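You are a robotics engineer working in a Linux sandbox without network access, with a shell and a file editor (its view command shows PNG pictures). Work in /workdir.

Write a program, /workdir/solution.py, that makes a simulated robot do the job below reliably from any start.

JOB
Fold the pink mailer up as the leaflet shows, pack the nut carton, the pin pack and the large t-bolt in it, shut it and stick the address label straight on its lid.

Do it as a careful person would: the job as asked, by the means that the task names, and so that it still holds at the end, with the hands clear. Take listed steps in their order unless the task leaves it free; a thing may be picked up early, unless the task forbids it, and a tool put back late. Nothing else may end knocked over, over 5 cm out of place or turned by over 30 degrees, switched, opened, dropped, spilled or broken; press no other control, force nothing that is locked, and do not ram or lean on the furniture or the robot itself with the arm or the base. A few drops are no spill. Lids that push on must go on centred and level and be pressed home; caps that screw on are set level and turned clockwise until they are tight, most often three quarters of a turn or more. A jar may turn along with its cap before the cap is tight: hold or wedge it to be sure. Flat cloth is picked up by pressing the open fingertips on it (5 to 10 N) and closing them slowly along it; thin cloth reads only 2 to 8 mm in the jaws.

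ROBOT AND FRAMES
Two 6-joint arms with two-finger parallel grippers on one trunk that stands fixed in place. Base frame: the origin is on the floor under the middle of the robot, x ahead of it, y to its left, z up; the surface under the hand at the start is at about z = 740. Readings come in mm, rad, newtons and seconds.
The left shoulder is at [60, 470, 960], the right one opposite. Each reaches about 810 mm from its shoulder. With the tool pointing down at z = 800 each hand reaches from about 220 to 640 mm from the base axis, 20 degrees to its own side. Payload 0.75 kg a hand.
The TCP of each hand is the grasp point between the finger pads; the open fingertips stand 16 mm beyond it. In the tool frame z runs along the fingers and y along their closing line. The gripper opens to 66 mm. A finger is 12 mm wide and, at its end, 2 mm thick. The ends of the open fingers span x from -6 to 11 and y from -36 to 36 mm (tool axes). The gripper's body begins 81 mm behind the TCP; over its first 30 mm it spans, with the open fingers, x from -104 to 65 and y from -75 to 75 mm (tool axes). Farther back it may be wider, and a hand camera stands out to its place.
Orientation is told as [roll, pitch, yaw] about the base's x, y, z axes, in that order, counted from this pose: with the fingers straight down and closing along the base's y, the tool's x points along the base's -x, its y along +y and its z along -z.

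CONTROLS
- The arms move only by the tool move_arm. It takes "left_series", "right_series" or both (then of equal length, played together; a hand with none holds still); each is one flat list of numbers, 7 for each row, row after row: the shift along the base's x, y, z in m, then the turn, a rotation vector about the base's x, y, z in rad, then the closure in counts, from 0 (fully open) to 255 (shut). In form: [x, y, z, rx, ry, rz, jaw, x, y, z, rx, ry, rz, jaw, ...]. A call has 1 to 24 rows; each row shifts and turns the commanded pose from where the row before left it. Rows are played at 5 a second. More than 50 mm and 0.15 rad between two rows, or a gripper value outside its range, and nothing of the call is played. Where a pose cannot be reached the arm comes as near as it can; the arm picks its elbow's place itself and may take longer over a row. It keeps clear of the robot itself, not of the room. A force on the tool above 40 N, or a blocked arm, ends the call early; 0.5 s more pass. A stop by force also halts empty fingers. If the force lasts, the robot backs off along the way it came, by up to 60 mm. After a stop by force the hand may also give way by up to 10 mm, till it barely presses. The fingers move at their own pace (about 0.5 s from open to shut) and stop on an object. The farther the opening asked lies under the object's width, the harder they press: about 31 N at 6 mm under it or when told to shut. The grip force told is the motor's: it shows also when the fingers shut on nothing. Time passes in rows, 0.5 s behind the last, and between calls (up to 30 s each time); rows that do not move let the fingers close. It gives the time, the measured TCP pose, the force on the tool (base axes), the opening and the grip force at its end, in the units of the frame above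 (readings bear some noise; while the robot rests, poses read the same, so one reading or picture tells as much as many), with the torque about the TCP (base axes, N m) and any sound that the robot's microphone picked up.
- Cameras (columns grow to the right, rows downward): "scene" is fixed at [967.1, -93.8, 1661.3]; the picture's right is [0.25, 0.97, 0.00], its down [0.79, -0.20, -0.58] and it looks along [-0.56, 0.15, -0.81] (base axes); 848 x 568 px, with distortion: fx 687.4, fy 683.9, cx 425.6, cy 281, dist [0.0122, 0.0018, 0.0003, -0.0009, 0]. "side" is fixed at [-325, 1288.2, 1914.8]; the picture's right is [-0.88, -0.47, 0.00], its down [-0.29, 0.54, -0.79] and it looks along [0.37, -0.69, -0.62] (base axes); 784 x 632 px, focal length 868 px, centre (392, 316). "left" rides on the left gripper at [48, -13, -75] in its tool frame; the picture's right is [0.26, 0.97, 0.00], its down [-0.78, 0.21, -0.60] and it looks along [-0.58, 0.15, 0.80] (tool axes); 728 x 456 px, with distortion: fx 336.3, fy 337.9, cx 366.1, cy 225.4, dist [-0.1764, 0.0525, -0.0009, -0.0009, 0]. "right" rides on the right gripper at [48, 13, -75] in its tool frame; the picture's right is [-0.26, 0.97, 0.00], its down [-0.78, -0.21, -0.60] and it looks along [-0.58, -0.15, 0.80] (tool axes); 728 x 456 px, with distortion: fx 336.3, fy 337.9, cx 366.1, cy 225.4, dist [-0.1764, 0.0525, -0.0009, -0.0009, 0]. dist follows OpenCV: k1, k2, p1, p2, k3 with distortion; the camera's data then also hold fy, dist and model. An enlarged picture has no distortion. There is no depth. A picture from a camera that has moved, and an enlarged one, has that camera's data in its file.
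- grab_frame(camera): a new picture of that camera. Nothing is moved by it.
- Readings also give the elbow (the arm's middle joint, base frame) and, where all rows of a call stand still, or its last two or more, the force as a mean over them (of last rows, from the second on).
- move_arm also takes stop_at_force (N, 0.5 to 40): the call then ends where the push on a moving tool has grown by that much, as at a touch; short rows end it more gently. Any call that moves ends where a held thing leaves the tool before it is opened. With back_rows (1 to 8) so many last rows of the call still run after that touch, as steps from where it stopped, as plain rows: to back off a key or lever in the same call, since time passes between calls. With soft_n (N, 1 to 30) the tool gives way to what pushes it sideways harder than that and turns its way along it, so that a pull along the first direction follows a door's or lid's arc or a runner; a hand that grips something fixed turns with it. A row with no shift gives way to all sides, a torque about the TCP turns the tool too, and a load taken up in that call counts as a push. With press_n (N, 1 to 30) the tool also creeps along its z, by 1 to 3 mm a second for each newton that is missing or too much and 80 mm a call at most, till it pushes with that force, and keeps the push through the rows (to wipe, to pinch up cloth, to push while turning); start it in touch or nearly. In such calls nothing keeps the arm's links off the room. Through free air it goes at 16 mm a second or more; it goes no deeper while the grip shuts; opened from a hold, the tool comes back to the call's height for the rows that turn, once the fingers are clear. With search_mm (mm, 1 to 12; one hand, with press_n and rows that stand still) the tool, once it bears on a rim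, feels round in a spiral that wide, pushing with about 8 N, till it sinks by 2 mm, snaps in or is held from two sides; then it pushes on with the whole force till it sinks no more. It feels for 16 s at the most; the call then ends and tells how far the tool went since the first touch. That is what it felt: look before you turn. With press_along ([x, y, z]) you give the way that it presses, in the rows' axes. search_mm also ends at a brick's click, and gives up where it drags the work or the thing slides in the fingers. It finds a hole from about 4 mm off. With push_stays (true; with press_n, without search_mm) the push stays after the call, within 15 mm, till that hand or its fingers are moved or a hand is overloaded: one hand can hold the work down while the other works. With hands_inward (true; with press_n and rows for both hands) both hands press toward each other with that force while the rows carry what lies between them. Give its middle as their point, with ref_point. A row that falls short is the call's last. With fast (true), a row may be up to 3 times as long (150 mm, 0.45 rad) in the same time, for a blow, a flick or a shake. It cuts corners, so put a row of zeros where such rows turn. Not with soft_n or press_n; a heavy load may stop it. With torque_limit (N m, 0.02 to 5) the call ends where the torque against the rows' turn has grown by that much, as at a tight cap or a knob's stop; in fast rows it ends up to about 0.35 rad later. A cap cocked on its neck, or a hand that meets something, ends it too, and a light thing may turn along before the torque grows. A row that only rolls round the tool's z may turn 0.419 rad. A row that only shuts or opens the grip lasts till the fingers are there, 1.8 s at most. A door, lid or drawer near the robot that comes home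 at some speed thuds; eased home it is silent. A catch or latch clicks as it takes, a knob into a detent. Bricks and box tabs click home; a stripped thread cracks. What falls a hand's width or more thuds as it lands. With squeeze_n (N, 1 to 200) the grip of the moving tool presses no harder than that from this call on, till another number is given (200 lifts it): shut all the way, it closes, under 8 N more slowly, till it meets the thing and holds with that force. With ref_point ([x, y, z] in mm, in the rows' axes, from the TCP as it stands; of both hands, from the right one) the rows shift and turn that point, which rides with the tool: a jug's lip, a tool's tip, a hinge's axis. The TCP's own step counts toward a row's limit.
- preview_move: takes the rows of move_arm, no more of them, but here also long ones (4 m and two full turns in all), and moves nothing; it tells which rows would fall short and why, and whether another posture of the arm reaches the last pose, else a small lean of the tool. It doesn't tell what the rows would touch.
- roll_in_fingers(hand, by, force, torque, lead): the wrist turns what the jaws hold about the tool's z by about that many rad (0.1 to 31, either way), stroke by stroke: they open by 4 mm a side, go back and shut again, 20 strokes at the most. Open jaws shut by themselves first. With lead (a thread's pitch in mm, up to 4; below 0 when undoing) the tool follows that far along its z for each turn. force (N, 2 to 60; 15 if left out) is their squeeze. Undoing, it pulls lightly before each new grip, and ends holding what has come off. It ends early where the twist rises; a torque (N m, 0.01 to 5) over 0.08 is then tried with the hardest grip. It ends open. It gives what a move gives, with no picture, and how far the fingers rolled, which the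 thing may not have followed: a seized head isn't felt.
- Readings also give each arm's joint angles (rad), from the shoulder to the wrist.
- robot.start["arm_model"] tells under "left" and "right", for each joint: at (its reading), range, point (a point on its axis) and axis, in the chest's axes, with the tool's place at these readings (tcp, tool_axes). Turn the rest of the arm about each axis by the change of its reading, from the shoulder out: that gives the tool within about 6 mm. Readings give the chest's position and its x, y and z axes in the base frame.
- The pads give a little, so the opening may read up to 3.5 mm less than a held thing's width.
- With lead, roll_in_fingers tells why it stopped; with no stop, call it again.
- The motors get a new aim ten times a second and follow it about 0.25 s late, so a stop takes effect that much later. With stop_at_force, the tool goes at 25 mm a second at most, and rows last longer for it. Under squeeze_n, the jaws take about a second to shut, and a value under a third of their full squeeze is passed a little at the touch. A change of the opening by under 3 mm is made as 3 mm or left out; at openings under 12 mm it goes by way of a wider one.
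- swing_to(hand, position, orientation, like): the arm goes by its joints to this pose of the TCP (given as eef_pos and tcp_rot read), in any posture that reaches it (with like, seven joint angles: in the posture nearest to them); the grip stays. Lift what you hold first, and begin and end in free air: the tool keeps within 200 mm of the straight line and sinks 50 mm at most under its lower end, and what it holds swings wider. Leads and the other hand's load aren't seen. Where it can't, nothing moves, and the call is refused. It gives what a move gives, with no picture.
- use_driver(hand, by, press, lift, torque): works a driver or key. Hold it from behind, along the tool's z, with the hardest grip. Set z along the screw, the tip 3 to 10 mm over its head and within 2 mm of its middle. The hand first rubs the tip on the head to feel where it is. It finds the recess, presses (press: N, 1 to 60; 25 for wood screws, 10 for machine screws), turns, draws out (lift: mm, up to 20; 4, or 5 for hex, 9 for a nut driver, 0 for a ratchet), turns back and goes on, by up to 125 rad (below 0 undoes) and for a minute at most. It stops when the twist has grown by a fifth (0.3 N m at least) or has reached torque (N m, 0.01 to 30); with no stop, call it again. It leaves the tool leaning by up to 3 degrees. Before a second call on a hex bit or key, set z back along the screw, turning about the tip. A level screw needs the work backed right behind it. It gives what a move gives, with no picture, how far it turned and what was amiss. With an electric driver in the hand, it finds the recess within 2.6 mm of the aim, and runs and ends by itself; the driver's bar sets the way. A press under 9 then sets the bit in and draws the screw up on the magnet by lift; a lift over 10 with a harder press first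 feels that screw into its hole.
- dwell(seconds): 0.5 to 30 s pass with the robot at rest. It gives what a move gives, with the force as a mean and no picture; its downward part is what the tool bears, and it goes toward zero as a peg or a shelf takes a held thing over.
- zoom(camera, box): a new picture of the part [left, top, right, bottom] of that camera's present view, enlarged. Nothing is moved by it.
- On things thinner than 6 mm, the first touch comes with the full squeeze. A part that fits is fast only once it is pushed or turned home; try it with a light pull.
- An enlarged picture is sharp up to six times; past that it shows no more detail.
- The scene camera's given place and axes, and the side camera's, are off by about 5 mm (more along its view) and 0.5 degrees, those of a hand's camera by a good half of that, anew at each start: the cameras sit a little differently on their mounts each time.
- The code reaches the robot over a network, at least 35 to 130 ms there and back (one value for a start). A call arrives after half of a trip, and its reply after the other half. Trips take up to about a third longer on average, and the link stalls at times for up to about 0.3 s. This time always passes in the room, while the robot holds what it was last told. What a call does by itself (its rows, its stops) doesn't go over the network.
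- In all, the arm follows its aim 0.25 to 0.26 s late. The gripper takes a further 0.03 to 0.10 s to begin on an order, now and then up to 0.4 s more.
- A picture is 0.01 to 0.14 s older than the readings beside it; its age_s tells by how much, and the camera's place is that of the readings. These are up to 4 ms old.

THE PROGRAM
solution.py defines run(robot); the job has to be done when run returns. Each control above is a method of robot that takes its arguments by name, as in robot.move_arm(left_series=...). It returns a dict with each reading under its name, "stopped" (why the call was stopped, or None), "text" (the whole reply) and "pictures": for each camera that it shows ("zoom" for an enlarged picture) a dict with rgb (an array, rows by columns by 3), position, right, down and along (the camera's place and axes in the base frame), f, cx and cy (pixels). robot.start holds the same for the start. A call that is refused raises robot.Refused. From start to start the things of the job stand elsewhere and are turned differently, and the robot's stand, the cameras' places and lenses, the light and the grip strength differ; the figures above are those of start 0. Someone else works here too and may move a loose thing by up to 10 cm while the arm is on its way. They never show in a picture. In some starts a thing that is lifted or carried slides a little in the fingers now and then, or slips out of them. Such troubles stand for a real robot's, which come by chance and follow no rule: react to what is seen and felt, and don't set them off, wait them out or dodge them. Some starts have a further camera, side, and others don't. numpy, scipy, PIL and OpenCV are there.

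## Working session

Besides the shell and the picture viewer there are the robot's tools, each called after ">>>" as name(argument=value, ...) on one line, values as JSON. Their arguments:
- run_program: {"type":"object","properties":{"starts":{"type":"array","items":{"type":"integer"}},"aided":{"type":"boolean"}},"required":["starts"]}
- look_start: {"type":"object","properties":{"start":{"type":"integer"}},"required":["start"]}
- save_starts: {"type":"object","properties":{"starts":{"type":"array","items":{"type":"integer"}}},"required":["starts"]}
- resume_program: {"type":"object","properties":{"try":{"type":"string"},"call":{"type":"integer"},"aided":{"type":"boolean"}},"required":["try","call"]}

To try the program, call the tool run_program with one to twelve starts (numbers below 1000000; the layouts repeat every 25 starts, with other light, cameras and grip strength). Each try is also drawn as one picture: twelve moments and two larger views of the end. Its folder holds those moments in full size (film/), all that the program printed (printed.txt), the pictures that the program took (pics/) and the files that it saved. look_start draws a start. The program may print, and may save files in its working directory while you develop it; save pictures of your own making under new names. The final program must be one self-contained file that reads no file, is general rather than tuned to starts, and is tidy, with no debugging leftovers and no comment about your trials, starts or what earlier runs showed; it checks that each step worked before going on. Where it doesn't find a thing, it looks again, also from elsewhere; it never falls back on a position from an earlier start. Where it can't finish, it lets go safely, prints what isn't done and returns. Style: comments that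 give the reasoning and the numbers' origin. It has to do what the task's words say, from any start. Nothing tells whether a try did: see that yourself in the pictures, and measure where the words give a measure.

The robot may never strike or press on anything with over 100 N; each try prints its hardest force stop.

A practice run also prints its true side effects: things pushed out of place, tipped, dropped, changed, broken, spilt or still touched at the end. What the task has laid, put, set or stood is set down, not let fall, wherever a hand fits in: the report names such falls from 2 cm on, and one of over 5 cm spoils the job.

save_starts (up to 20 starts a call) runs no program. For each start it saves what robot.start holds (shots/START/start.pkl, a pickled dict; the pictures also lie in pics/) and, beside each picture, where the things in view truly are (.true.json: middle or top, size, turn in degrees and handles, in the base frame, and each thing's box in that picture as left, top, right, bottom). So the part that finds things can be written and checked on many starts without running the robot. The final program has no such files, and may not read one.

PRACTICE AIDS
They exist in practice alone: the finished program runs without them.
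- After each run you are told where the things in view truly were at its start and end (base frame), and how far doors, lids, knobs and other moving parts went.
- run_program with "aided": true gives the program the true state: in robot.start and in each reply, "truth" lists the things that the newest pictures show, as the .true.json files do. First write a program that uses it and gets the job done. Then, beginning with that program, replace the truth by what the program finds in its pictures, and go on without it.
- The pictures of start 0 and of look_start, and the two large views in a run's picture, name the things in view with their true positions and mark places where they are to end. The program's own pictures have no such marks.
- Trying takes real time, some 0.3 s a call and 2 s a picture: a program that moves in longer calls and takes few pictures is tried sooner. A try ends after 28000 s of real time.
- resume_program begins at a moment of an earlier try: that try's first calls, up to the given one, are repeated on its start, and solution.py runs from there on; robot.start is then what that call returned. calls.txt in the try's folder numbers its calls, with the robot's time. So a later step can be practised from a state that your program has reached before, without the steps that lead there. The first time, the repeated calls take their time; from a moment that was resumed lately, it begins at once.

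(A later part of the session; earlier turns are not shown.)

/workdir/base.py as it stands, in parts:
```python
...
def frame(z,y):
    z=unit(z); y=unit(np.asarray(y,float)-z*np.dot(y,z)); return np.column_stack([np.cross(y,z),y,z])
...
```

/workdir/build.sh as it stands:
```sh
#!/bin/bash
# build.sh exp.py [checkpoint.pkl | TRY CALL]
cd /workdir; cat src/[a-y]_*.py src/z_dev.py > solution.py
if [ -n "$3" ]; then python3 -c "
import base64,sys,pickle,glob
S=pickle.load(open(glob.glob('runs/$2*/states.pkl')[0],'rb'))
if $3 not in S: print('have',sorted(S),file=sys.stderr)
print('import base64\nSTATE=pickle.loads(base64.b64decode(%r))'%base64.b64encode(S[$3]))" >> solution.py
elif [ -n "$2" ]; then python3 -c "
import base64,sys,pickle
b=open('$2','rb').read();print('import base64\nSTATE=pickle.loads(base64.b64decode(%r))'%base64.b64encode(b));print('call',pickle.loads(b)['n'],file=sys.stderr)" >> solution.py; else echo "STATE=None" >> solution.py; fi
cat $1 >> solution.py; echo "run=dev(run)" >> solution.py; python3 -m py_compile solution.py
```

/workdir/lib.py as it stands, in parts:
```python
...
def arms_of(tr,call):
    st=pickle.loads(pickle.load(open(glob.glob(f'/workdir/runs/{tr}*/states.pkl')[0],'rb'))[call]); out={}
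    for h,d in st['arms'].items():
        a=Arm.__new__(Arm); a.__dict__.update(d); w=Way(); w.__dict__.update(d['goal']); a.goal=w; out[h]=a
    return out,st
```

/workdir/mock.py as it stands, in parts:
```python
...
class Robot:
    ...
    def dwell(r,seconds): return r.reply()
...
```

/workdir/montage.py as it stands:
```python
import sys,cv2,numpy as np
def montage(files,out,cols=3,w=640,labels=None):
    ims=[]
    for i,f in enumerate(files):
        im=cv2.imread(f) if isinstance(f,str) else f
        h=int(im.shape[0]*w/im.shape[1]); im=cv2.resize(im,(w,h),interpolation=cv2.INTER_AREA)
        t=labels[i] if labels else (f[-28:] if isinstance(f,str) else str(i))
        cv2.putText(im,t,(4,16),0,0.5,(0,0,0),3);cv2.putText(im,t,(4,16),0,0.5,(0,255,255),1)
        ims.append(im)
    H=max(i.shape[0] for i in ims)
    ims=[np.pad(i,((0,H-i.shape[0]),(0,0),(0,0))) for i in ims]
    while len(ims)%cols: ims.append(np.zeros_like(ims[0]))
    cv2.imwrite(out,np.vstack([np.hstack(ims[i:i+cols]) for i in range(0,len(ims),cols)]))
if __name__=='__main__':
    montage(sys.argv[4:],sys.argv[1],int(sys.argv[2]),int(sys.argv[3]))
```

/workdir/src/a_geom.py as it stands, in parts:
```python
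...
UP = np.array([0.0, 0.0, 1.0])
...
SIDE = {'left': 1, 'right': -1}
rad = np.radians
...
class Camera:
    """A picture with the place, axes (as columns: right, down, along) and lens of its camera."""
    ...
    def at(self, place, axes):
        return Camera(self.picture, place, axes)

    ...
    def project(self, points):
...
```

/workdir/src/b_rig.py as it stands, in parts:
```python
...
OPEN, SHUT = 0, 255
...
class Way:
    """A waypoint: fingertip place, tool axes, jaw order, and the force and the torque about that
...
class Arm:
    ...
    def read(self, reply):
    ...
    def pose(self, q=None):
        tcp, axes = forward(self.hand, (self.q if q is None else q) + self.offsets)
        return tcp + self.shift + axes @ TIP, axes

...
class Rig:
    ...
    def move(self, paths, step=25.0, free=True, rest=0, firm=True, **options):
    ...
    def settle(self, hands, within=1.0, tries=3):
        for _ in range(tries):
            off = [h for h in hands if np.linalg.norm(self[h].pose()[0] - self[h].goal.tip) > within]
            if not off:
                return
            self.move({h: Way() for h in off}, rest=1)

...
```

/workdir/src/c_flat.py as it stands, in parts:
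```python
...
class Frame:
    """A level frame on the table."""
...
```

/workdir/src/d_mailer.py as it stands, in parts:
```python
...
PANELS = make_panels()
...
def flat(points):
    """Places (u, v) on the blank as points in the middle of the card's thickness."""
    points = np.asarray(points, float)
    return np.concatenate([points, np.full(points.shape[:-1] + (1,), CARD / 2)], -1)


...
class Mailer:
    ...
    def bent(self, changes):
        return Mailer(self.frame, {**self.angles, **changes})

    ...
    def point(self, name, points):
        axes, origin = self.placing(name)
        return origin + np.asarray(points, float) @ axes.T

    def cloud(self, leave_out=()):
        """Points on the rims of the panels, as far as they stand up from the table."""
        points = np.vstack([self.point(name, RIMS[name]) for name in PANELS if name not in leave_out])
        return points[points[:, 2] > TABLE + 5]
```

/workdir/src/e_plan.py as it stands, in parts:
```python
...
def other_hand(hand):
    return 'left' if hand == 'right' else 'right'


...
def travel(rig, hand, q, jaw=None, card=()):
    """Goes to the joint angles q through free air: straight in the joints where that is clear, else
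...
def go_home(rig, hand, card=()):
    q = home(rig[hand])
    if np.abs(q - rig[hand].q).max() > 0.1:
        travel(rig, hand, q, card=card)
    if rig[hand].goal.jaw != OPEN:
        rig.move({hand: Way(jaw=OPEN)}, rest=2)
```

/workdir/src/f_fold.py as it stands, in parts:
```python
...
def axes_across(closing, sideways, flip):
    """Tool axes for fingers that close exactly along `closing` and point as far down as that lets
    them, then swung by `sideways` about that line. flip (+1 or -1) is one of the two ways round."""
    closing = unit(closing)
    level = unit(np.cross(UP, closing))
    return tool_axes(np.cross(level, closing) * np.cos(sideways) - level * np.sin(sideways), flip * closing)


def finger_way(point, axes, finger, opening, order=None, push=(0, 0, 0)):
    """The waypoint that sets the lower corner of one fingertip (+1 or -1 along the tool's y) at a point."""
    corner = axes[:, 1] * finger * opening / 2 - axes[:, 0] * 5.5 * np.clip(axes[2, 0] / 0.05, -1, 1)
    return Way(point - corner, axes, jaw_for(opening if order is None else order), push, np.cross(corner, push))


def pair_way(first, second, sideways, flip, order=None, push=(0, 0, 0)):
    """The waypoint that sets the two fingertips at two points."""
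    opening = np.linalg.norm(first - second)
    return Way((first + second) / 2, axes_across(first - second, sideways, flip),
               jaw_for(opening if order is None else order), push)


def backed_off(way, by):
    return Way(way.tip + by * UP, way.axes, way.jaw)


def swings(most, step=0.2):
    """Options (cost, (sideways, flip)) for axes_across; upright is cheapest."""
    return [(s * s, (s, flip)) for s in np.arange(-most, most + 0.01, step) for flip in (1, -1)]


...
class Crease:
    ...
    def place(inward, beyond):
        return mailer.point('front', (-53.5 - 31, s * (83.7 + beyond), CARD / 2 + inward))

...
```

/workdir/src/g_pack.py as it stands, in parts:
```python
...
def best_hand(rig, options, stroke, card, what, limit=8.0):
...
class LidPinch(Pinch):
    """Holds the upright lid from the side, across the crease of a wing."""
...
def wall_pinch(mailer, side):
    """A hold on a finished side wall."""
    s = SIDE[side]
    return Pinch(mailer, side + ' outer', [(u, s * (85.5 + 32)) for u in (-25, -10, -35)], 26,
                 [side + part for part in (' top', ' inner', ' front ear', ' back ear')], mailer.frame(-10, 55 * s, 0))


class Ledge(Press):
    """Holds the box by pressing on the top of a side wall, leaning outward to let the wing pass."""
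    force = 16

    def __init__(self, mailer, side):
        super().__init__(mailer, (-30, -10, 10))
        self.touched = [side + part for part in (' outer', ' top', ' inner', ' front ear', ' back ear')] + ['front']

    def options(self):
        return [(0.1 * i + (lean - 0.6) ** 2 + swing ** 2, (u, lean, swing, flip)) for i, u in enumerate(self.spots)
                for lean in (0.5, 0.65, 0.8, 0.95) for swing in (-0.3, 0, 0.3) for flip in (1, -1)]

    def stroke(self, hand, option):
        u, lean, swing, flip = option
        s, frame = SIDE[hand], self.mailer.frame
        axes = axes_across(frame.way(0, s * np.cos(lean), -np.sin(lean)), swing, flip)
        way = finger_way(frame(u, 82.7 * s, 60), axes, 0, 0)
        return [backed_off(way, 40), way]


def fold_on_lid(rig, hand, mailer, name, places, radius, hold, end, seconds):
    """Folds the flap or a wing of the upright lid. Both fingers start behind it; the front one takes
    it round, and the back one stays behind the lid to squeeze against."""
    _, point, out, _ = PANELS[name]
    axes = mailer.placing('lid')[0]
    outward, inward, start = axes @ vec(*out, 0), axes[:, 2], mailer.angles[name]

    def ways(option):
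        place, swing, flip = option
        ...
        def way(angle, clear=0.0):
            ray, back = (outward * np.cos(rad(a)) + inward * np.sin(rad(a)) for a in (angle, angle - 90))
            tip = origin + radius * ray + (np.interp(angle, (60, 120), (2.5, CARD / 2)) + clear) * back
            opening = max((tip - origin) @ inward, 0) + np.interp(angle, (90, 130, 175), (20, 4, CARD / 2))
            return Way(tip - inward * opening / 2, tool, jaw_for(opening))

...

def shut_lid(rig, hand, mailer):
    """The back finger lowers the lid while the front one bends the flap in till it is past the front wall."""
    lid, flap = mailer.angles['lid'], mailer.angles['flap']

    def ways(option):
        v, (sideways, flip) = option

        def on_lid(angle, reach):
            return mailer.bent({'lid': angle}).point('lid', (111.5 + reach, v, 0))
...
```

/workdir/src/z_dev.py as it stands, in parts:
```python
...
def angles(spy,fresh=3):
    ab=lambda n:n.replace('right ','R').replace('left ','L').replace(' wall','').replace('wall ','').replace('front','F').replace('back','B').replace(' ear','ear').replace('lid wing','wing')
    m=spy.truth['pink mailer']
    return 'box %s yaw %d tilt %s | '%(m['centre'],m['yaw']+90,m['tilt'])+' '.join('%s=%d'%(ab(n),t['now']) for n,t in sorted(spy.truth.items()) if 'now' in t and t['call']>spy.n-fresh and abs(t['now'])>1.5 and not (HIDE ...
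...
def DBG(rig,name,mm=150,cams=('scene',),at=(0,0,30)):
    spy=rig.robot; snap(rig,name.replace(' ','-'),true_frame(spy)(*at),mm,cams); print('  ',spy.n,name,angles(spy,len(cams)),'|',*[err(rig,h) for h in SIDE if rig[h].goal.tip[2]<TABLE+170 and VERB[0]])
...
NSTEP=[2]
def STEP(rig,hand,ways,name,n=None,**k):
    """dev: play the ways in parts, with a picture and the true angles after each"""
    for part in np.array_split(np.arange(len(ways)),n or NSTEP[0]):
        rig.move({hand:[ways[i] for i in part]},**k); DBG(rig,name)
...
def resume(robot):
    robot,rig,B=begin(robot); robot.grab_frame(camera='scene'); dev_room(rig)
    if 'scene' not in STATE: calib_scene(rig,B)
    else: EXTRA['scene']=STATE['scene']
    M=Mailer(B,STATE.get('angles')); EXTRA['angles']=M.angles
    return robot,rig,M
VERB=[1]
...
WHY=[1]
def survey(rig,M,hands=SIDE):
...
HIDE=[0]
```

View /workdir/v/a.png

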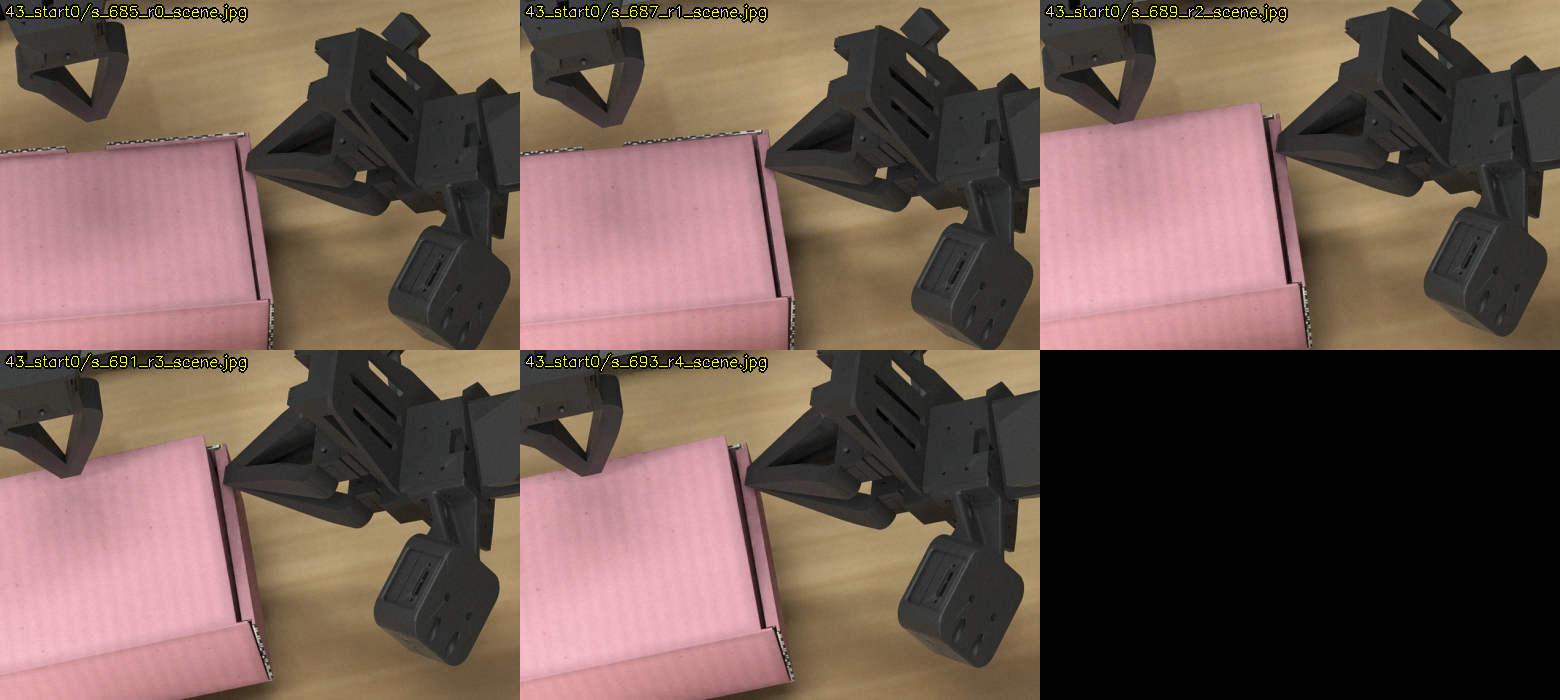

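```bash
cd /workdir
python3 - <<'E'
import re
s=open('src/g_pack.py').read()
a=s.index('class Ledge'); b=s.index('def fold_on_lid'); s=s[:a]+s[b:]
a=s.index('def shut_lid')
s=s[:a]+'''def shut_lid(rig, mailer):
    """The back finger lowers the lid while the front one bends the flap in till it is past the front wall."""
    lid, flap = mailer.angles['lid'], mailer.angles['flap']

    def ways(option):
        v, (sideways, flip) = option

        def on_lid(angle, reach):
            return mailer.bent({'lid': angle}).point('lid', (111.5 + reach, v, 0))

        def lowering(angle, reach, tilt, opening=66, push=0):
            closing = mailer.frame.way(np.cos(rad(tilt)), 0, np.sin(rad(tilt)))
            return finger_way(on_lid(angle, reach), axes_across(closing, sideways, flip), flip, opening, push=-push * UP)

        def tucking(angle, bend, reach):
            on_flap = mailer.bent({'lid': angle, 'flap': bend}).point('flap', (215.5 + 34, v, 0))
            return pair_way(on_lid(angle, reach), on_flap, sideways, flip)

        # Sliding down the lid, the finger also presses the box on the table, which keeps it in place.
        lower = [lowering(a, np.interp(a, (0, 45), (97, 78)), -a / 9) for a in np.linspace(min(lid, 50) - 5, 50, 7)]
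        tuck = [tucking(*at) for at in ((51, flap - 15, 78), (52, 85, 75), (53, 102, 73), (55, 117, 72), (60, 117, 72),
                                        (65, 114, 70), (69, 110, 68))]
        press = [lowering(71, 70, 22, 56), lowering(77, 78, 12), lowering(84, 86, 4), lowering(90, 90, 2),
                 lowering(90, 90, 2, push=8)]
        return lower, tuck, press

    def stroke(option):
        lower, tuck, press = ways(option)
        return [backed_off(lower[0], 55), *lower[::3], *tuck[::3], press[-1], backed_off(press[-1], 40)]

    options = [(abs(v) / 60 + 2 * cost, (v, swing)) for v in (-40, -20, 0, 20, 40) for cost, swing in swings(0.6)]
    hand, plan = best_hand(rig, options, stroke, (), 'lid')
    lower, tuck, press = ways(plan.option)
    go_home(rig, other_hand(hand), mailer.cloud())
    travel(rig, hand, plan.poses[0].q, OPEN, mailer.cloud())
    rig.move({hand: lower[0]}, step=15, squeeze_n=8)
    STEP(rig, hand, lower[1:], 'lower', n=3, step=10, free=False)
    STEP(rig, hand, tuck, 'tuck', n=7, step=10, free=False)
    STEP(rig, hand, press, 'press', n=3, step=8, free=False)
    rig.robot.dwell(seconds=5)
    rig.move({hand: backed_off(press[-2], 40)}, step=8)
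    DBG(rig, 'off')
'''
open('src/g_pack.py','w').write(s)
E
cat > e30.py <<'E'
HIDE[0]=1; NSTEP[0]=1; VERB[0]=1
def run(robot):
    robot,rig,M=resume(robot); mock=robot.start.get('mock')
    def after(guess,hands=SIDE):
        nonlocal M
        M=survey(rig,M.bent(guess),hands); print('== call',robot.n,'t',robot.t,guess)
    fold_on_lid(rig,'left',M,'flap',[(215.5,v) for v in(30,45)],40,LidPinch(M,'right'),118,2); after({'flap':64})
    for h,s in SIDE.items():
        fold_on_lid(rig,h,M,h+' wing',[(u,77.5*s) for u in(150,158)],36,wall_pinch(M,other_hand(h)),175,0); after({h+' wing':88})
    shut_lid(rig,M); after({'lid':90,'flap':90}); robot.dwell(seconds=30); DBG(rig,'shut')
E
./build.sh e30.py 040_start0 574; python3 mock.py | tail -20
```

```text
== call 629 t 121.19999999999997 {'right wing': 88}
plan lid right [0.0, -0.2, -1.0] 0.22
   632 lower box [361.0, 2.0, 741.0] yaw -3 tilt 0 |  | r dP [-3.5  2.3 11.3] dR 1.1 F [0. 0. 0.] op 66.0
   633 lower box [361.0, 2.0, 741.0] yaw -3 tilt 0 |  | r dP [-3.5  2.2 11.2] dR 1.1 F [0. 0. 0.] op 66.0
   634 lower box [361.0, 2.0, 741.0] yaw -3 tilt 0 |  | r dP [-4.8 -0.2 -3.2] dR 0.5 F [0. 0. 0.] op 66.0
   635 tuck box [361.0, 2.0, 741.0] yaw -3 tilt 0 |  | r dP [1.5 1.7 3.6] dR 0.5 F [0. 0. 0.] op 55.4
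   636 tuck box [361.0, 2.0, 741.0] yaw -3 tilt 0 |  | r dP [-2.8  1.7 11.1] dR 1.1 F [0. 0. 0.] op 47.6
   637 tuck box [361.0, 2.0, 741.0] yaw -3 tilt 0 |  | r dP [-3.   1.5  9.6] dR 1.0 F [0. 0. 0.] op 42.2
   638 tuck box [361.0, 2.0, 741.0] yaw -3 tilt 0 |  | r dP [-4.2 -1.2 -3.1] dR 0.6 F [0. 0. 0.] op 35.9
   639 tuck box [361.0, 2.0, 741.0] yaw -3 tilt 0 |  | r dP [-4.1 -1.4 -3. ] dR 0.7 F [0. 0. 0.] op 35.9
   640 tuck box [361.0, 2.0, 741.0] yaw -3 tilt 0 |  | r dP [-1.7  5.6  3.9] dR 1.0 F [0. 0. 0.] op 38.4
   641 tuck box [361.0, 2.0, 741.0] yaw -3 tilt 0 |  | r dP [-0.6 -3.8 -3.1] dR 0.4 F [0. 0. 0.] op 41.5
   642 press box [361.0, 2.0, 741.0] yaw -3 tilt 0 |  | r dP [2.1 3.1 8.7] dR 0.9 F [0. 0. 0.] op 66.0
   643 press box [361.0, 2.0, 741.0] yaw -3 tilt 0 |  | r dP [1.9 2.7 3.1] dR 0.8 F [0. 0. 0.] op 66.0
   644 press box [361.0, 2.0, 741.0] yaw -3 tilt 0 |  | r dP [ -7.1 -10.6 -16. ] dR 2.7 F [0. 0. 0.] op 66.0
   646 off box [361.0, 2.0, 741.0] yaw -3 tilt 0 |  | r dP [ 3.5  4.4 17.8] dR 1.9 F [0. 0. 0.] op 66.0
== call 647 t 149.69999999999993 {'lid': 90, 'flap': 90}
   648 shut box [361.0, 2.0, 741.0] yaw -3 tilt 0 |  |
last call 648
cpu 2.9
```

>>> resume_program(try="040_start0", call=574, aided=true)

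```text
start 0: the program crashed; ended at 941 s after 99 calls; force stops 1, the hardest at 49 N; side effects: parcel lid is still touched; parcel flap is still touched; picture: runs/044_start0/film.png
truly, at the start (base frame, mm): pink mailer middle [361.0, 2.0, 741.0], turned -93.0 degrees; nut carton middle [427.0, 401.0, 760.0], turned 60.0 degrees; pink mailer inside top [365.0, 2.0, 742.0], turned -93.0 degrees; pin pack middle [395.0, 338.0, 761.0], turned 60.0 degrees; large t-bolt middle [462.0, 461.0, 760.0], turned 60.0 degrees; address label middle [299.0, -318.0, 815.0], turned -76.0 degrees; pink mailer front wall middle [279.0, 7.0, 741.0], turned to 0.0 degrees (shut 90.0, open 0.0); pink mailer right outer wall middle [355.0, -112.0, 741.0], turned to -0.0 degrees (shut 90.0, open 0.0); pink mailer back wall middle [444.0, -2.0, 741.0], turned to -0.0 degrees (shut 90.0, open 0.0); pink mailer right front ear middle [275.0, -100.0, 741.0], turned to -0.0 degrees (shut 90.0, open 0.0); pink mailer right wall top middle [353.0, -144.0, 741.0], turned to 0.0 degrees (shut 90.0, open 0.0); pink mailer right back ear middle [436.0, -108.0, 741.0], turned to 0.0 degrees (shut 90.0, open 0.0); pink mailer right inner wall middle [352.0, -174.0, 741.0], turned to 0.0 degrees (shut 90.0, open 0.0); pink mailer left outer wall middle [367.0, 117.0, 741.0], turned to -0.0 degrees (shut 90.0, open 0.0); pink mailer left front ear middle [286.0, 113.0, 741.0], turned to -0.0 degrees (shut 90.0, open 0.0); pink mailer left back ear middle [447.0, 105.0, 741.0], turned to 0.0 degrees (shut 90.0, open 0.0)
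truly, at the end (base frame, mm): pink mailer middle [360.0, 8.0, 741.0], turned -99.0 degrees; nut carton middle [362.0, 6.0, 750.0], turned -99.0 degrees; pink mailer inside top [364.0, 8.0, 742.0], turned -99.0 degrees; pin pack middle [356.0, -30.0, 751.0], turned -101.0 degrees; large t-bolt middle [373.0, 47.0, 750.0], turned -99.0 degrees; address label middle [299.0, -318.0, 815.0], turned -76.0 degrees; pink mailer tuck flap middle [324.0, 14.0, 872.0], turned to 73.6 degrees (shut 90.0, open 0.0); pink mailer lid middle [380.0, 5.0, 840.0], turned to 36.4 degrees (shut 90.0, open 0.0); pink mailer left lid wing middle [374.0, 85.0, 828.0], turned to 87.7 degrees (shut 90.0, open 0.0); pink mailer right lid wing middle [350.0, -69.0, 828.0], turned to 88.7 degrees (shut 90.0, open 0.0); pink mailer front wall middle [307.0, 16.0, 770.0], turned to 89.4 degrees (shut 90.0, open 0.0); pink mailer left wall top middle [373.0, 91.0, 799.0], turned to 91.0 degrees (shut 90.0, open 0.0); pink mailer right wall top middle [347.0, -75.0, 799.0], turned to 89.3 degrees (shut 90.0, open 0.0); pink mailer left inner wall middle [372.0, 88.0, 770.0], turned to 88.8 degrees (shut 90.0, open 0.0); pink mailer back wall middle [412.0, 0.0, 770.0], turned to 91.3 degrees (shut 90.0, open 0.0); pink mailer left outer wall middle [373.0, 93.0, 770.0], turned to 89.6 degrees (shut 90.0, open 0.0)
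truly, parts that move: pink mailer front wall turns from 90 (shut) to 0 (open) degrees: 0 at the start, 0 to 89.4 on the way, 89.4 at the end; pink mailer right outer wall turns from 90 (shut) to 0 (open) degrees: -0 at the start, -0 to 90 on the way, 89.6 at the end; pink mailer back wall turns from 90 (shut) to 0 (open) degrees: -0 at the start, -0 to 91.3 on the way, 91.3 at the end; pink mailer right front ear turns from 90 (shut) to 0 (open) degrees: -0 at the start, -0 to -0 on the way, -0 at the end; pink mailer right wall top turns from 90 (shut) to 0 (open) degrees: 0 at the start, 0 to 89.4 on the way, 89.3 at the end; pink mailer right back ear turns from 90 (shut) to 0 (open) degrees: 0 at the start, 0 to 89.5 on the way, 89.5 at the end; pink mailer right inner wall turns from 90 (shut) to 0 (open) degrees: 0 at the start, 0 to 91.2 on the way, 91.1 at the end; pink mailer left outer wall turns from 90 (shut) to 0 (open) degrees: -0 at the start, -0 to 89.8 on the way, 89.6 at the end
 741.0] yaw -7 tilt 0 | Lwing=87 lid=36 Rwing=88 tuck flap=69 | r dP [ 0.1  3.8 15.3] dR 2.1 F [2.7 7.7 4.8] op 63.2
   660 tuck box [359.0, 4.0, 741.0] yaw -7 tilt 0 | Lwing=87 lid=38 Rwing=88 tuck flap=80 | r dP [-1.5  4.1 12.4] dR 2.0 F [1.5 5.6 2.3] op 60.5
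   662 tuck box [359.0, 4.0, 741.0] yaw -7 tilt 0 | Lwing=87 lid=41 Rwing=88 tuck flap=90 | r dP [-2.6  4.9  9.9] dR 2.1 F [-1.3  4.5  8.4] op 57.6
   664 tuck box [359.0, 3.0, 741.0] yaw -7 tilt 0 | Lwing=87 lid=43 Rwing=88 tuck flap=92 | r dP [-2.7  4.1 11.3] dR 2.0 F [-1.2  1.   6.7] op 57.0
   666 tuck box [359.0, 4.0, 741.0] yaw -8 tilt 0 | Lwing=87 lid=48 Rwing=88 tuck flap=90 | r dP [-0.7  4.2 15. ] dR 2.0 F [-1.4 -2.9  8.8] op 57.8
   668 tuck box [359.0, 4.0, 741.0] yaw -7 tilt 0 | Lwing=87 lid=55 Rwing=88 tuck flap=85 | r dP [-1.   4.8 16.2] dR 2.5 F [-2.2  1.4  9. ] op 60.1
   670 press box [361.0, 6.0, 741.0] yaw -8 tilt 0 | Lwing=87 lid=45 Rwing=88 tuck flap=72 | r dP [21.5 -0.7 28.3] dR 3.9 F [-2.6 -9.3 15.9] op 66.3
   672 press box [360.0, 8.0, 741.0] yaw -9 tilt 0 | Lwing=87 lid=37 Rwing=88 tuck flap=71 | r dP [42.4 -0.7 50.7] dR 7.0 F [ -3.3 -17.   30.8] op 66.4
   ! call 673 stopped in row 1 (right hand): the force on the tool passed its limit at 49 N (the readings are from after the stop); the commanded pose is now the me
last call 673
Traceback (most recent call last):
  File "solution.py", line 1367, in run
    try: f(robot)
         ~^^^^^^^
  File "solution.py", line 1478, in run
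    shut_lid(rig,M); after({'lid':90,'flap':90}); robot.dwell(seconds=30); DBG(rig,'shut')
    ~~~~~~~~^^^^^^^
  File "solution.py", line 1299, in shut_lid
    STEP(rig, hand, press, 'press', n=3, step=8, free=False)
    ~~~~^^^^^^^^^^^^^^^^^^^^^^^^^^^^^^^^^^^^^^^^^^^^^^^^^^^^
  File "solution.py", line 1414, in STEP
    rig.move({hand:[ways[i] for i in part]},**k); DBG(rig,name)
    ~~~~~~~~^^^^^^^^^^^^^^^^^^^^^^^^^^^^^^^^^^^^
  File "solution.py", line 1363, in _logged
    return _move(rig,*a,**k)
  File "solution.py", line 305, in move
    raise Trouble(f"a move was stopped: {failure}")
<run_path>.Trouble: a move was stopped: stopped in row 1 (right hand): the force on the tool passed its limit at 49 N (the readings are from after the stop); the commanded pose is now the measured one
```

```bash
cd /workdir; cut -c1-250 runs/044_start0/printed.txt | head -30; python3 montage.py v/a.png 4 400 $(ls runs/044_start0/s_*_{lower,tuck,press}_scene.jpg | sort | head -12)
```

```text
  why right [172.0, -58.0, -1.5, 1.0] no reach [None, None, None, None]
  why right [172.0, -58.0, -1.5, -1.0] no reach [None, None, None, None]
  why right [172.0, -58.0, -1.3, 1.0] no reach [None, None, None, None]
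  why right [172.0, -58.0, -1.3, -1.0] no reach [None, None, None, None]
  why right [172.0, -58.0, -1.1, 1.0] no reach [None, None, None, None]
  why right [172.0, -58.0, -1.1, -1.0] no reach [None, None, None, None]
  why right [172.0, -58.0, -0.9, 1.0] no reach [None, None, None, None]
  why right [172.0, -58.0, -0.9, -1.0] no reach [None, None, None, None]
  why right [172.0, -58.0, 0.9, 1.0] post 0.1 table 122 room 47 card [50 50 25  4] arm [50 50 50 50]
  why right [172.0, -58.0, 0.9, -1.0] post 0.1 table 92 room 17 card [50 50 25  4] arm [50 50 50 50]
  why right [172.0, -58.0, 1.1, 1.0] post 0.2 table 100 room 25 card [50 50 31 13] arm [50 50 50 50]
  why right [172.0, -58.0, 1.1, -1.0] post 0.2 table 62 room -8 card [50 50 31 13] arm [50 50 50 50]
  why right [172.0, -58.0, 1.3, 1.0] post 0.3 table 80 room 5 card [50 50 35 21] arm [50 50 50 50]
  why right [172.0, -58.0, 1.3, -1.0] post 0.2 table 34 room -18 card [50 50 35 21] arm [50 50 50 50]
  why right [172.0, -58.0, 1.5, 1.0] post 0.3 table 60 room -9 card [50 50 38 28] arm [50 50 50 50]
  why right [172.0, -58.0, 1.5, -1.0] post 0.2 table 10 room -15 card [50 50 38 28] arm [50 50 50 50]
  why right [160.0, -58.0, -1.5, 1.0] no reach [None, None, None, None]
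  why right [160.0, -58.0, -1.5, -1.0] no reach [None, None, None, None]
  why right [160.0, -58.0, -1.3, 1.0] no reach [None, None, None, None]
  why right [160.0, -58.0, -1.3, -1.0] no reach [None, None, None, None]
  why right [160.0, -58.0, -1.1, 1.0] no reach [None, None, None, None]
  why right [160.0, -58.0, -1.1, -1.0] no reach [None, None, None, None]
  why right [160.0, -58.0, -0.9, 1.0] no reach [None, None, None, None]
  why right [160.0, -58.0, -0.9, -1.0] no reach [None, None, None, None]
  why right [160.0, -58.0, 0.9, 1.0] post 0.2 table 110 room 35 card [50 50 32 10] arm [50 50 50 50]
  why right [160.0, -58.0, 0.9, -1.0] post 0.1 table 80 room 5 card [50 50 32 10] arm [50 50 50 50]
  why right [160.0, -58.0, 1.1, 1.0] post 0.2 table 88 room 13 card [50 46 39 21] arm [50 50 50 50]
  why right [160.0, -58.0, 1.1, -1.0] post 0.2 table 50 room -17 card [50 46 39 21] arm [50 50 50 50]
  why right [160.0, -58.0, 1.3, 1.0] post 0.3 table 68 room -4 card [50 45 43 31] arm [50 50 50 50]
  why right [160.0, -58.0, 1.3, -1.0] post 0.2 table 22 room -17 card [50 45 43 31] arm [50 50 50 50]
```

View /workdir/v/a.png

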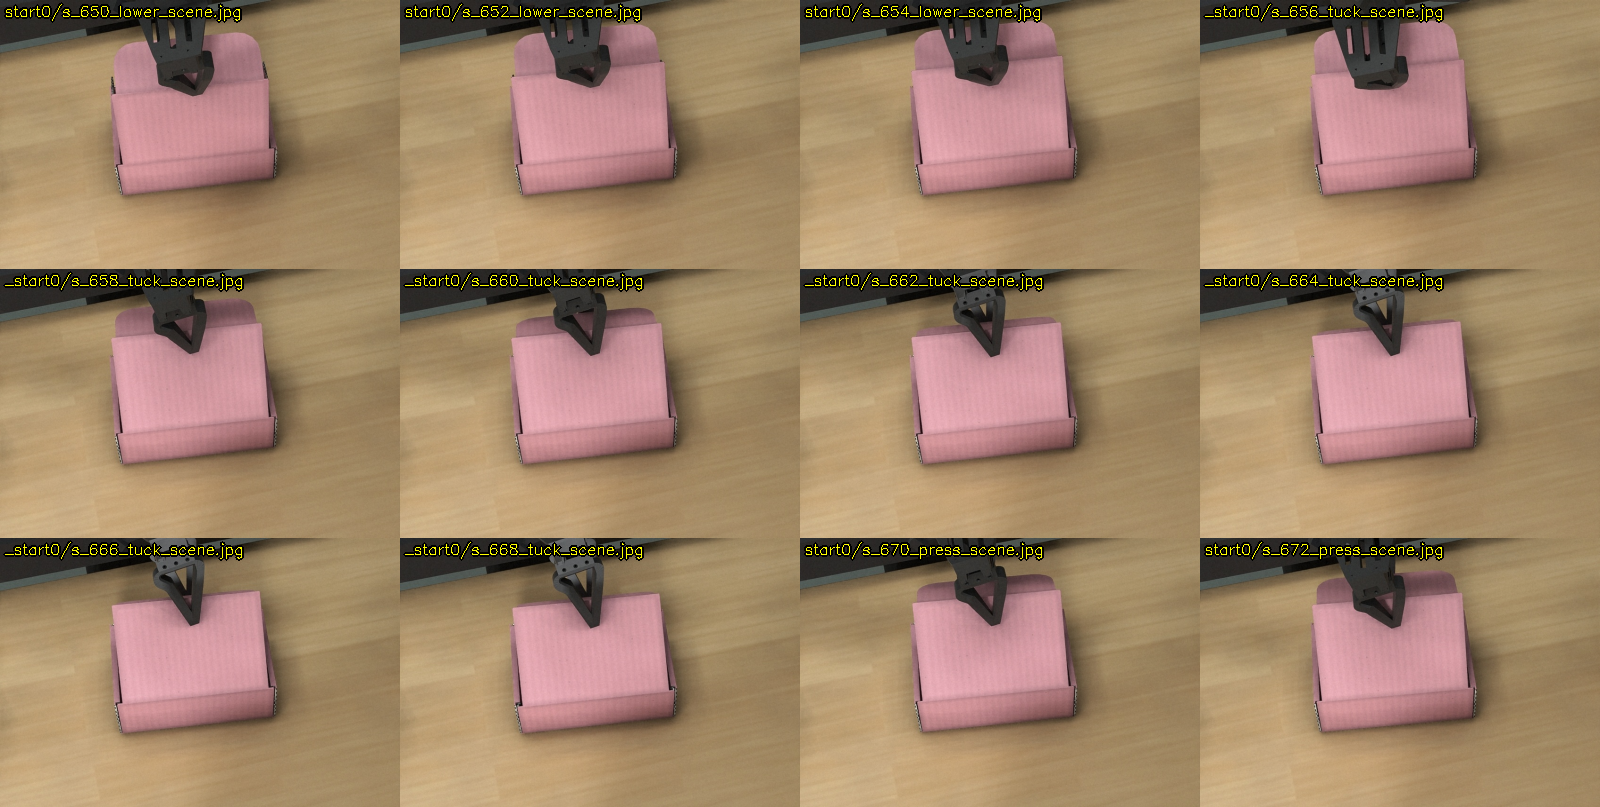

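```bash
cd /workdir; grep -v why runs/044_start0/printed.txt | cut -c1-250 | head -32
```

```text
plan flap ([215.5, 30.0, 0.6, -1.0], 0.39) ([172.0, -58.0, 1.1, 1.0], 0.21)
   586 flap box [365.0, 4.0, 741.0] yaw -9 tilt 0 | tuck flap=114 | l dP [0.5 1.  5.3] dR 1.0 F [ 1.4 -0.2  4.3] op 44.4 r dP [-0.8  0.4 -0. ] dR 0.7 F [2.4 3.6 0.7] op 0.9
   seen 596 box [365.0, 4.0, 741.0] yaw -9 tilt 0 | tuck flap=64
== call 600 t 838.5 {'flap': 64}
plan left wing ([150.0, 77.5, -0.0, -1.0], 0.23) ([-10.0, -117.5, 0.4, -1.0], 1.33)
   611 left wing box [364.0, -1.0, 741.0] yaw -9 tilt 0 | Lwing=172 | l dP [ 0.3  1.4 -1.9] dR 0.5 F [-5.6  4.   3.9] op 6.6 r dP [-1.7 -1.4 -0.4] dR 0.4 F [-1.1 -2.5  7.5] op 5.5
   seen 621 box [364.0, 0.0, 741.0] yaw -9 tilt 0 | Lwing=87 tuck flap=63
== call 623 t 878.5 {'left wing': 88}
plan right wing ([150.0, -77.5, 0.6, 1.0], 0.55) ([-25.0, 117.5, -0.4, 1.0], 3.03)
   634 right wing box [361.0, 4.0, 741.0] yaw -9 tilt 0 | F=87 lid=-3 Rwing=172 | l dP [-0.   1.   0.8] dR 0.5 F [ 1.2  1.1 16.6] op 5.5 r dP [-1.4  0.  -3.6] dR 0.4 F [-5.8 -3.7  1.9] op 5.8
   seen 644 box [359.0, 4.0, 741.0] yaw -7 tilt 0 | Lwing=87 Rwing=88 tuck flap=63
== call 646 t 915.6 {'right wing': 88}
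plan lid right [0.0, -0.2, -1.0] 0.13
   650 lower box [359.0, 4.0, 741.0] yaw -7 tilt 0 | Lwing=87 lid=7 Rwing=88 tuck flap=63 | r dP [ 3.7 -1.7  2.1] dR 0.3 F [ 7.1  9.5 -0.6] op 65.7
   652 lower box [359.0, 4.0, 741.0] yaw -7 tilt 0 | Lwing=87 lid=23 Rwing=88 tuck flap=63 | r dP [ 4.7 -2.   4.7] dR 0.9 F [7.4 9.8 1.4] op 65.7
   654 lower box [359.0, 4.0, 741.0] yaw -7 tilt 0 | Lwing=87 lid=32 Rwing=88 tuck flap=58 | r dP [11.9 -3.5 14.1] dR 2.2 F [ 3.   1.  13.8] op 66.2
   656 tuck box [359.0, 4.0, 741.0] yaw -7 tilt 0 | Lwing=87 lid=26 Rwing=88 tuck flap=58 | r dP [15.6  1.4 21.8] dR 3.3 F [-1.3 -5.2 10.3] op 66.1
   658 tuck box [359.0, 4.0, 741.0] yaw -7 tilt 0 | Lwing=87 lid=36 Rwing=88 tuck flap=69 | r dP [ 0.1  3.8 15.3] dR 2.1 F [2.7 7.7 4.8] op 63.2
   660 tuck box [359.0, 4.0, 741.0] yaw -7 tilt 0 | Lwing=87 lid=38 Rwing=88 tuck flap=80 | r dP [-1.5  4.1 12.4] dR 2.0 F [1.5 5.6 2.3] op 60.5
   662 tuck box [359.0, 4.0, 741.0] yaw -7 tilt 0 | Lwing=87 lid=41 Rwing=88 tuck flap=90 | r dP [-2.6  4.9  9.9] dR 2.1 F [-1.3  4.5  8.4] op 57.6
   664 tuck box [359.0, 3.0, 741.0] yaw -7 tilt 0 | Lwing=87 lid=43 Rwing=88 tuck flap=92 | r dP [-2.7  4.1 11.3] dR 2.0 F [-1.2  1.   6.7] op 57.0
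   666 tuck box [359.0, 4.0, 741.0] yaw -8 tilt 0 | Lwing=87 lid=48 Rwing=88 tuck flap=90 | r dP [-0.7  4.2 15. ] dR 2.0 F [-1.4 -2.9  8.8] op 57.8
   668 tuck box [359.0, 4.0, 741.0] yaw -7 tilt 0 | Lwing=87 lid=55 Rwing=88 tuck flap=85 | r dP [-1.   4.8 16.2] dR 2.5 F [-2.2  1.4  9. ] op 60.1
   670 press box [361.0, 6.0, 741.0] yaw -8 tilt 0 | Lwing=87 lid=45 Rwing=88 tuck flap=72 | r dP [21.5 -0.7 28.3] dR 3.9 F [-2.6 -9.3 15.9] op 66.3
   672 press box [360.0, 8.0, 741.0] yaw -9 tilt 0 | Lwing=87 lid=37 Rwing=88 tuck flap=71 | r dP [42.4 -0.7 50.7] dR 7.0 F [ -3.3 -17.   30.8] op 66.4
   ! call 673 stopped in row 1 (right hand): the force on the tool passed its limit at 49 N (the readings are from after the stop); the commanded pose is now the me
last call 673
Traceback (most recent call last):
```

```bash
cd /workdir; cat lib.py; ls runs/044_start0/pics | tail -30; cat runs/044_start0/pics/$(ls runs/044_start0/pics | grep json | tail -1) | head -c 900
```

```text
"""exec the sources for offline use"""
import glob,os,pickle,json
import numpy as np
for f in sorted(glob.glob('/workdir/src/[a-y]_*.py')): exec(compile(open(f).read(),f,'exec'))
np.set_printoptions(precision=1,suppress=True,linewidth=170)
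def arms_of(tr,call):
    st=pickle.loads(pickle.load(open(glob.glob(f'/workdir/runs/{tr}*/states.pkl')[0],'rb'))[call]); out={}
    for h,d in st['arms'].items():
        a=Arm.__new__(Arm); a.__dict__.update(d); w=Way(); w.__dict__.update(d['goal']); a.goal=w; out[h]=a
    return out,st
708_zoom.json
708_zoom.png
709_zoom.json
709_zoom.png
710_zoom.json
710_zoom.png
714_zoom.json
714_zoom.png
716_zoom.json
716_zoom.png
718_zoom.json
718_zoom.png
720_zoom.json
720_zoom.png
722_zoom.json
722_zoom.png
724_zoom.json
724_zoom.png
726_zoom.json
726_zoom.png
728_zoom.json
728_zoom.png
730_zoom.json
730_zoom.png
732_zoom.json
732_zoom.png
734_zoom.json
734_zoom.png
736_zoom.json
736_zoom.png
{"position": [967.1, -93.8, 1661.3], "right": [0.2513, 0.9679, 0.0], "down": [0.7869, -0.2044, -0.5822], "along": [-0.5635, 0.1463, -0.8131], "f": 2047.4, "cx": 528.1, "cy": 248.4, "age_s": 0.1}
```

```bash
cd /workdir; cat > an7.py <<'E'
from lib import *
import sys
tr='044'; out=[]
for call,pic,ang in((650,714,dict(lid=7,flap=63)),(652,716,dict(lid=23,flap=63)),(664,728,dict(lid=43,flap=92))):
    A,st=arms_of(tr,call); d,R=st['scene']
    j=json.load(open(f'runs/044_start0/pics/{pic}_zoom.json')); j['rgb']=cv2.imread(f'runs/044_start0/pics/{pic}_zoom.png')
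    c=Camera(j); c=c.at(c.place+d,R@c.axes); im=cv2.resize(j['rgb'],None,fx=2,fy=2,interpolation=cv2.INTER_CUBIC)
    M=Mailer(Frame(*st['B']),{**st['angles'],**ang}); print(st['B'],st['angles']['back'])
    for n in('lid','flap','back','left outer'):
        P=c.project(M.point(n,flat(PANELS[n][3])-(0,0,.8)))*2+.5; cv2.polylines(im,[(P*8).astype(np.int32)],True,(0,255,0),1,cv2.LINE_AA,3)
    a=A['right']; tip,ax=a.pose()
    for s in(-1,1):
        P=c.project(np.array([tip+ax@(x,s*a.opening/2,0) for x in(-5.5,5.5)]))*2+.5; cv2.polylines(im,[(P*8).astype(np.int32)],False,(0,255,255),1,cv2.LINE_AA,3)
    out.append(im[100:900,480:1230])
cv2.imwrite('v/a.png',np.hstack(out[1:]))
E
python3 an7.py
```

```text
(np.float64(357.0), np.float64(4.0), np.float64(-0.12217304763960307)) 89.2
(np.float64(357.0), np.float64(4.0), np.float64(-0.12217304763960307)) 89.2
(np.float64(357.0), np.float64(4.0), np.float64(-0.12217304763960307)) 89.2
```

View /workdir/v/a.png

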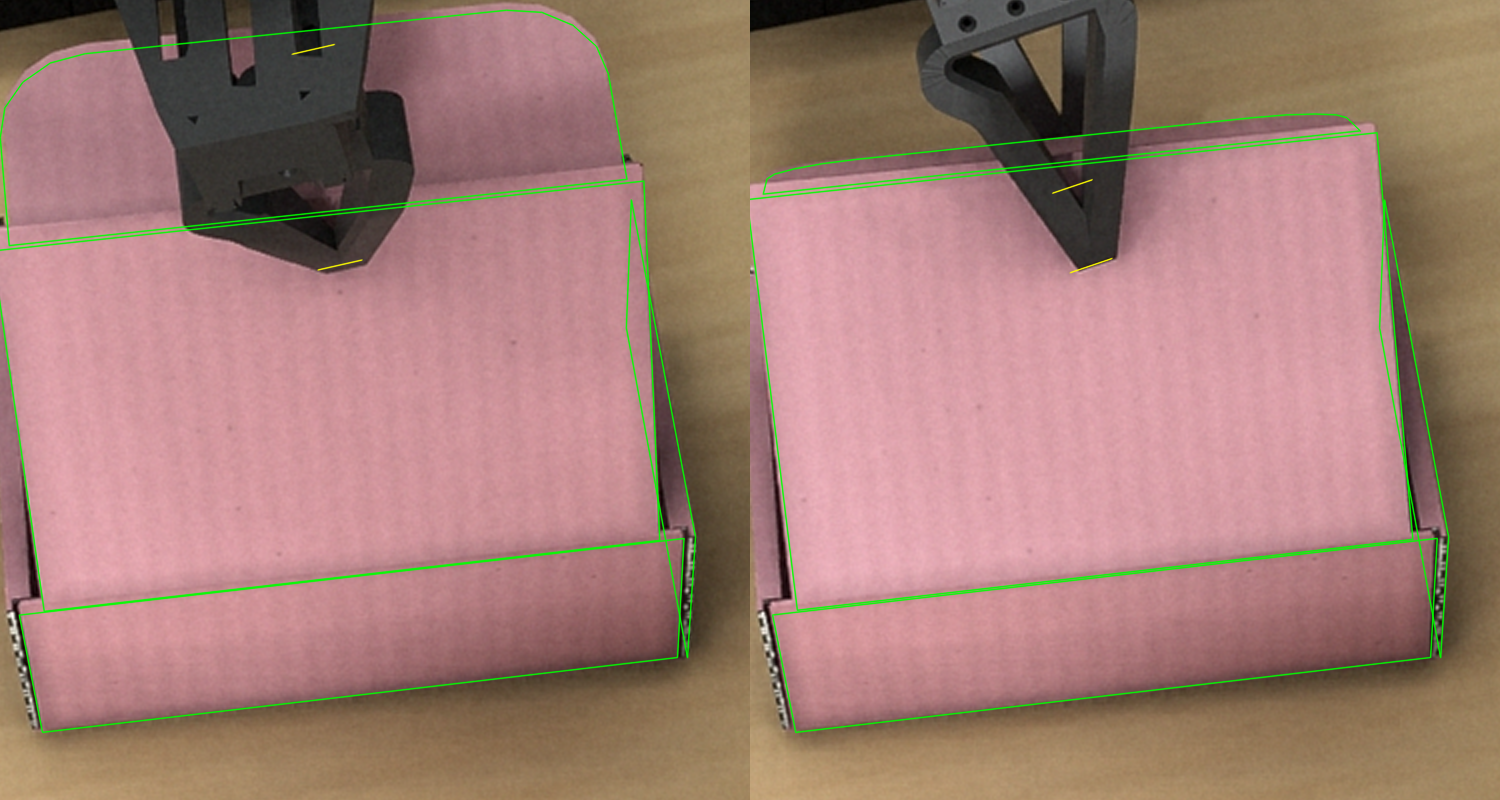

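```bash
cd /workdir; python3 - <<'E'
s=open('src/g_pack.py').read()
a=s.index('def shut_lid')
s=s[:a]+'''def on_lid(mailer, angle, reach, v):
    """A point on the outside of the lid. A push on the lid leans the back wall in by a degree."""
    return mailer.bent({'back': 91, 'lid': angle}).point('lid', (111.5 + reach, v, 0))


def lid_options():
    return [(abs(v) / 60 + 2 * cost, (v, swing)) for v in (-40, -20, 0, 20, 40) for cost, swing in swings(0.6)]


def lower_lid(rig, mailer):
    """Pushes the lid down so far that it stays half shut, with its wings in the box."""
    def ways(option):
        v, swing = option
        axes = axes_across(mailer.frame.way(1, 0, 0), *swing)
        # Sliding down the lid, the fingers also press the box on the table, which keeps it in place.
        return [finger_way(on_lid(mailer, a, np.interp(a, (0, 45), (90, 68)), v) + mailer.frame.way(3, 0, 0), axes, 0, 0)
                for a in np.linspace(mailer.angles['lid'] - 8, 74, 10)]

    def stroke(option):
        way = ways(option)
        return [backed_off(way[0], 50), *way[::3], backed_off(way[-1], 80)]

    hand, plan = best_hand(rig, lid_options(), stroke, (), 'lid')
    way = ways(plan.option)
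    go_home(rig, other_hand(hand), mailer.cloud())
    travel(rig, hand, plan.poses[0].q, SHUT, mailer.cloud())
    rig.move({hand: way[0]}, step=15)
    STEP(rig, hand, way[1:] + [Way()] * 20, 'lower', n=1, step=10, free=False)
    rig.move({hand: backed_off(way[-1], 80)}, step=15)


def shut_lid(rig, mailer):
    """The back finger lowers the lid while the front one bends the flap in till it is past the front wall."""
    lid, flap = mailer.angles['lid'], mailer.angles['flap']

    def ways(option):
        v, (sideways, flip) = option

        def pressing(angle, reach, tilt, opening=66, push=0):
            closing = mailer.frame.way(np.cos(rad(tilt)), 0, np.sin(rad(tilt)))
            return finger_way(on_lid(mailer, angle, reach, v), axes_across(closing, sideways, flip), flip, opening,
                              push=-push * UP)

        def tucking(angle, bend, reach):
            on_flap = mailer.bent({'back': 91, 'lid': angle, 'flap': bend}).point('flap', (215.5 + 32, v, 0))
            return pair_way(on_lid(mailer, angle, reach, v), on_flap, sideways, flip)

        tuck = [tucking(*at) for at in ((lid, flap - 8, 78), ((lid + 52) / 2, 82, 76), (52, 100, 74), (54, 117, 72),
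                                        (60, 117, 72), (65, 114, 70), (69, 110, 68))]
        press = [pressing(71, 70, 22, 56), pressing(77, 78, 12), pressing(84, 86, 4), pressing(89, 90, 2),
                 pressing(89, 90, 2, push=8)]
        return tuck, press

    def stroke(option):
        tuck, press = ways(option)
        return [backed_off(tuck[0], 45), *tuck[::3], press[-1], backed_off(press[-1], 40)]

    hand, plan = best_hand(rig, lid_options(), stroke, (), 'flap')
    tuck, press = ways(plan.option)
    go_home(rig, other_hand(hand), mailer.cloud())
    travel(rig, hand, plan.poses[0].q, tuck[0].jaw, mailer.cloud())
    rig.move({hand: backed_off(tuck[0], 8)}, step=15, squeeze_n=8)
    rig.settle([hand], 1.5, 2)
    STEP(rig, hand, tuck, 'tuck', n=7, step=10, free=False)
    STEP(rig, hand, press, 'press', n=3, step=8, free=False)
    rig.robot.dwell(seconds=5)
    rig.move({hand: backed_off(press[-2], 40)}, step=8)
    DBG(rig, 'off')
'''
open('src/g_pack.py','w').write(s)
E
cat > e31.py <<'E'
HIDE[0]=1; NSTEP[0]=1; VERB[0]=1; WHY[0]=0
def run(robot):
    robot,rig,M=resume(robot); mock=robot.start.get('mock')
    def after(guess,hands=SIDE):
        nonlocal M
        M=survey(rig,M.bent(guess),hands); print('== call',robot.n,'t',robot.t,guess)
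    lower_lid(rig,M); after({'lid':43})
    shut_lid(rig,M); after({'lid':90,'flap':90}); robot.dwell(seconds=30); DBG(rig,'shut')
E
./build.sh e31.py 044_start0 646; python3 mock.py | grep plan
```

```text
plan lid right [0.0, -0.4, -1.0] 0.33
plan flap left [0.0, 0.2, 1.0] 0.11
```

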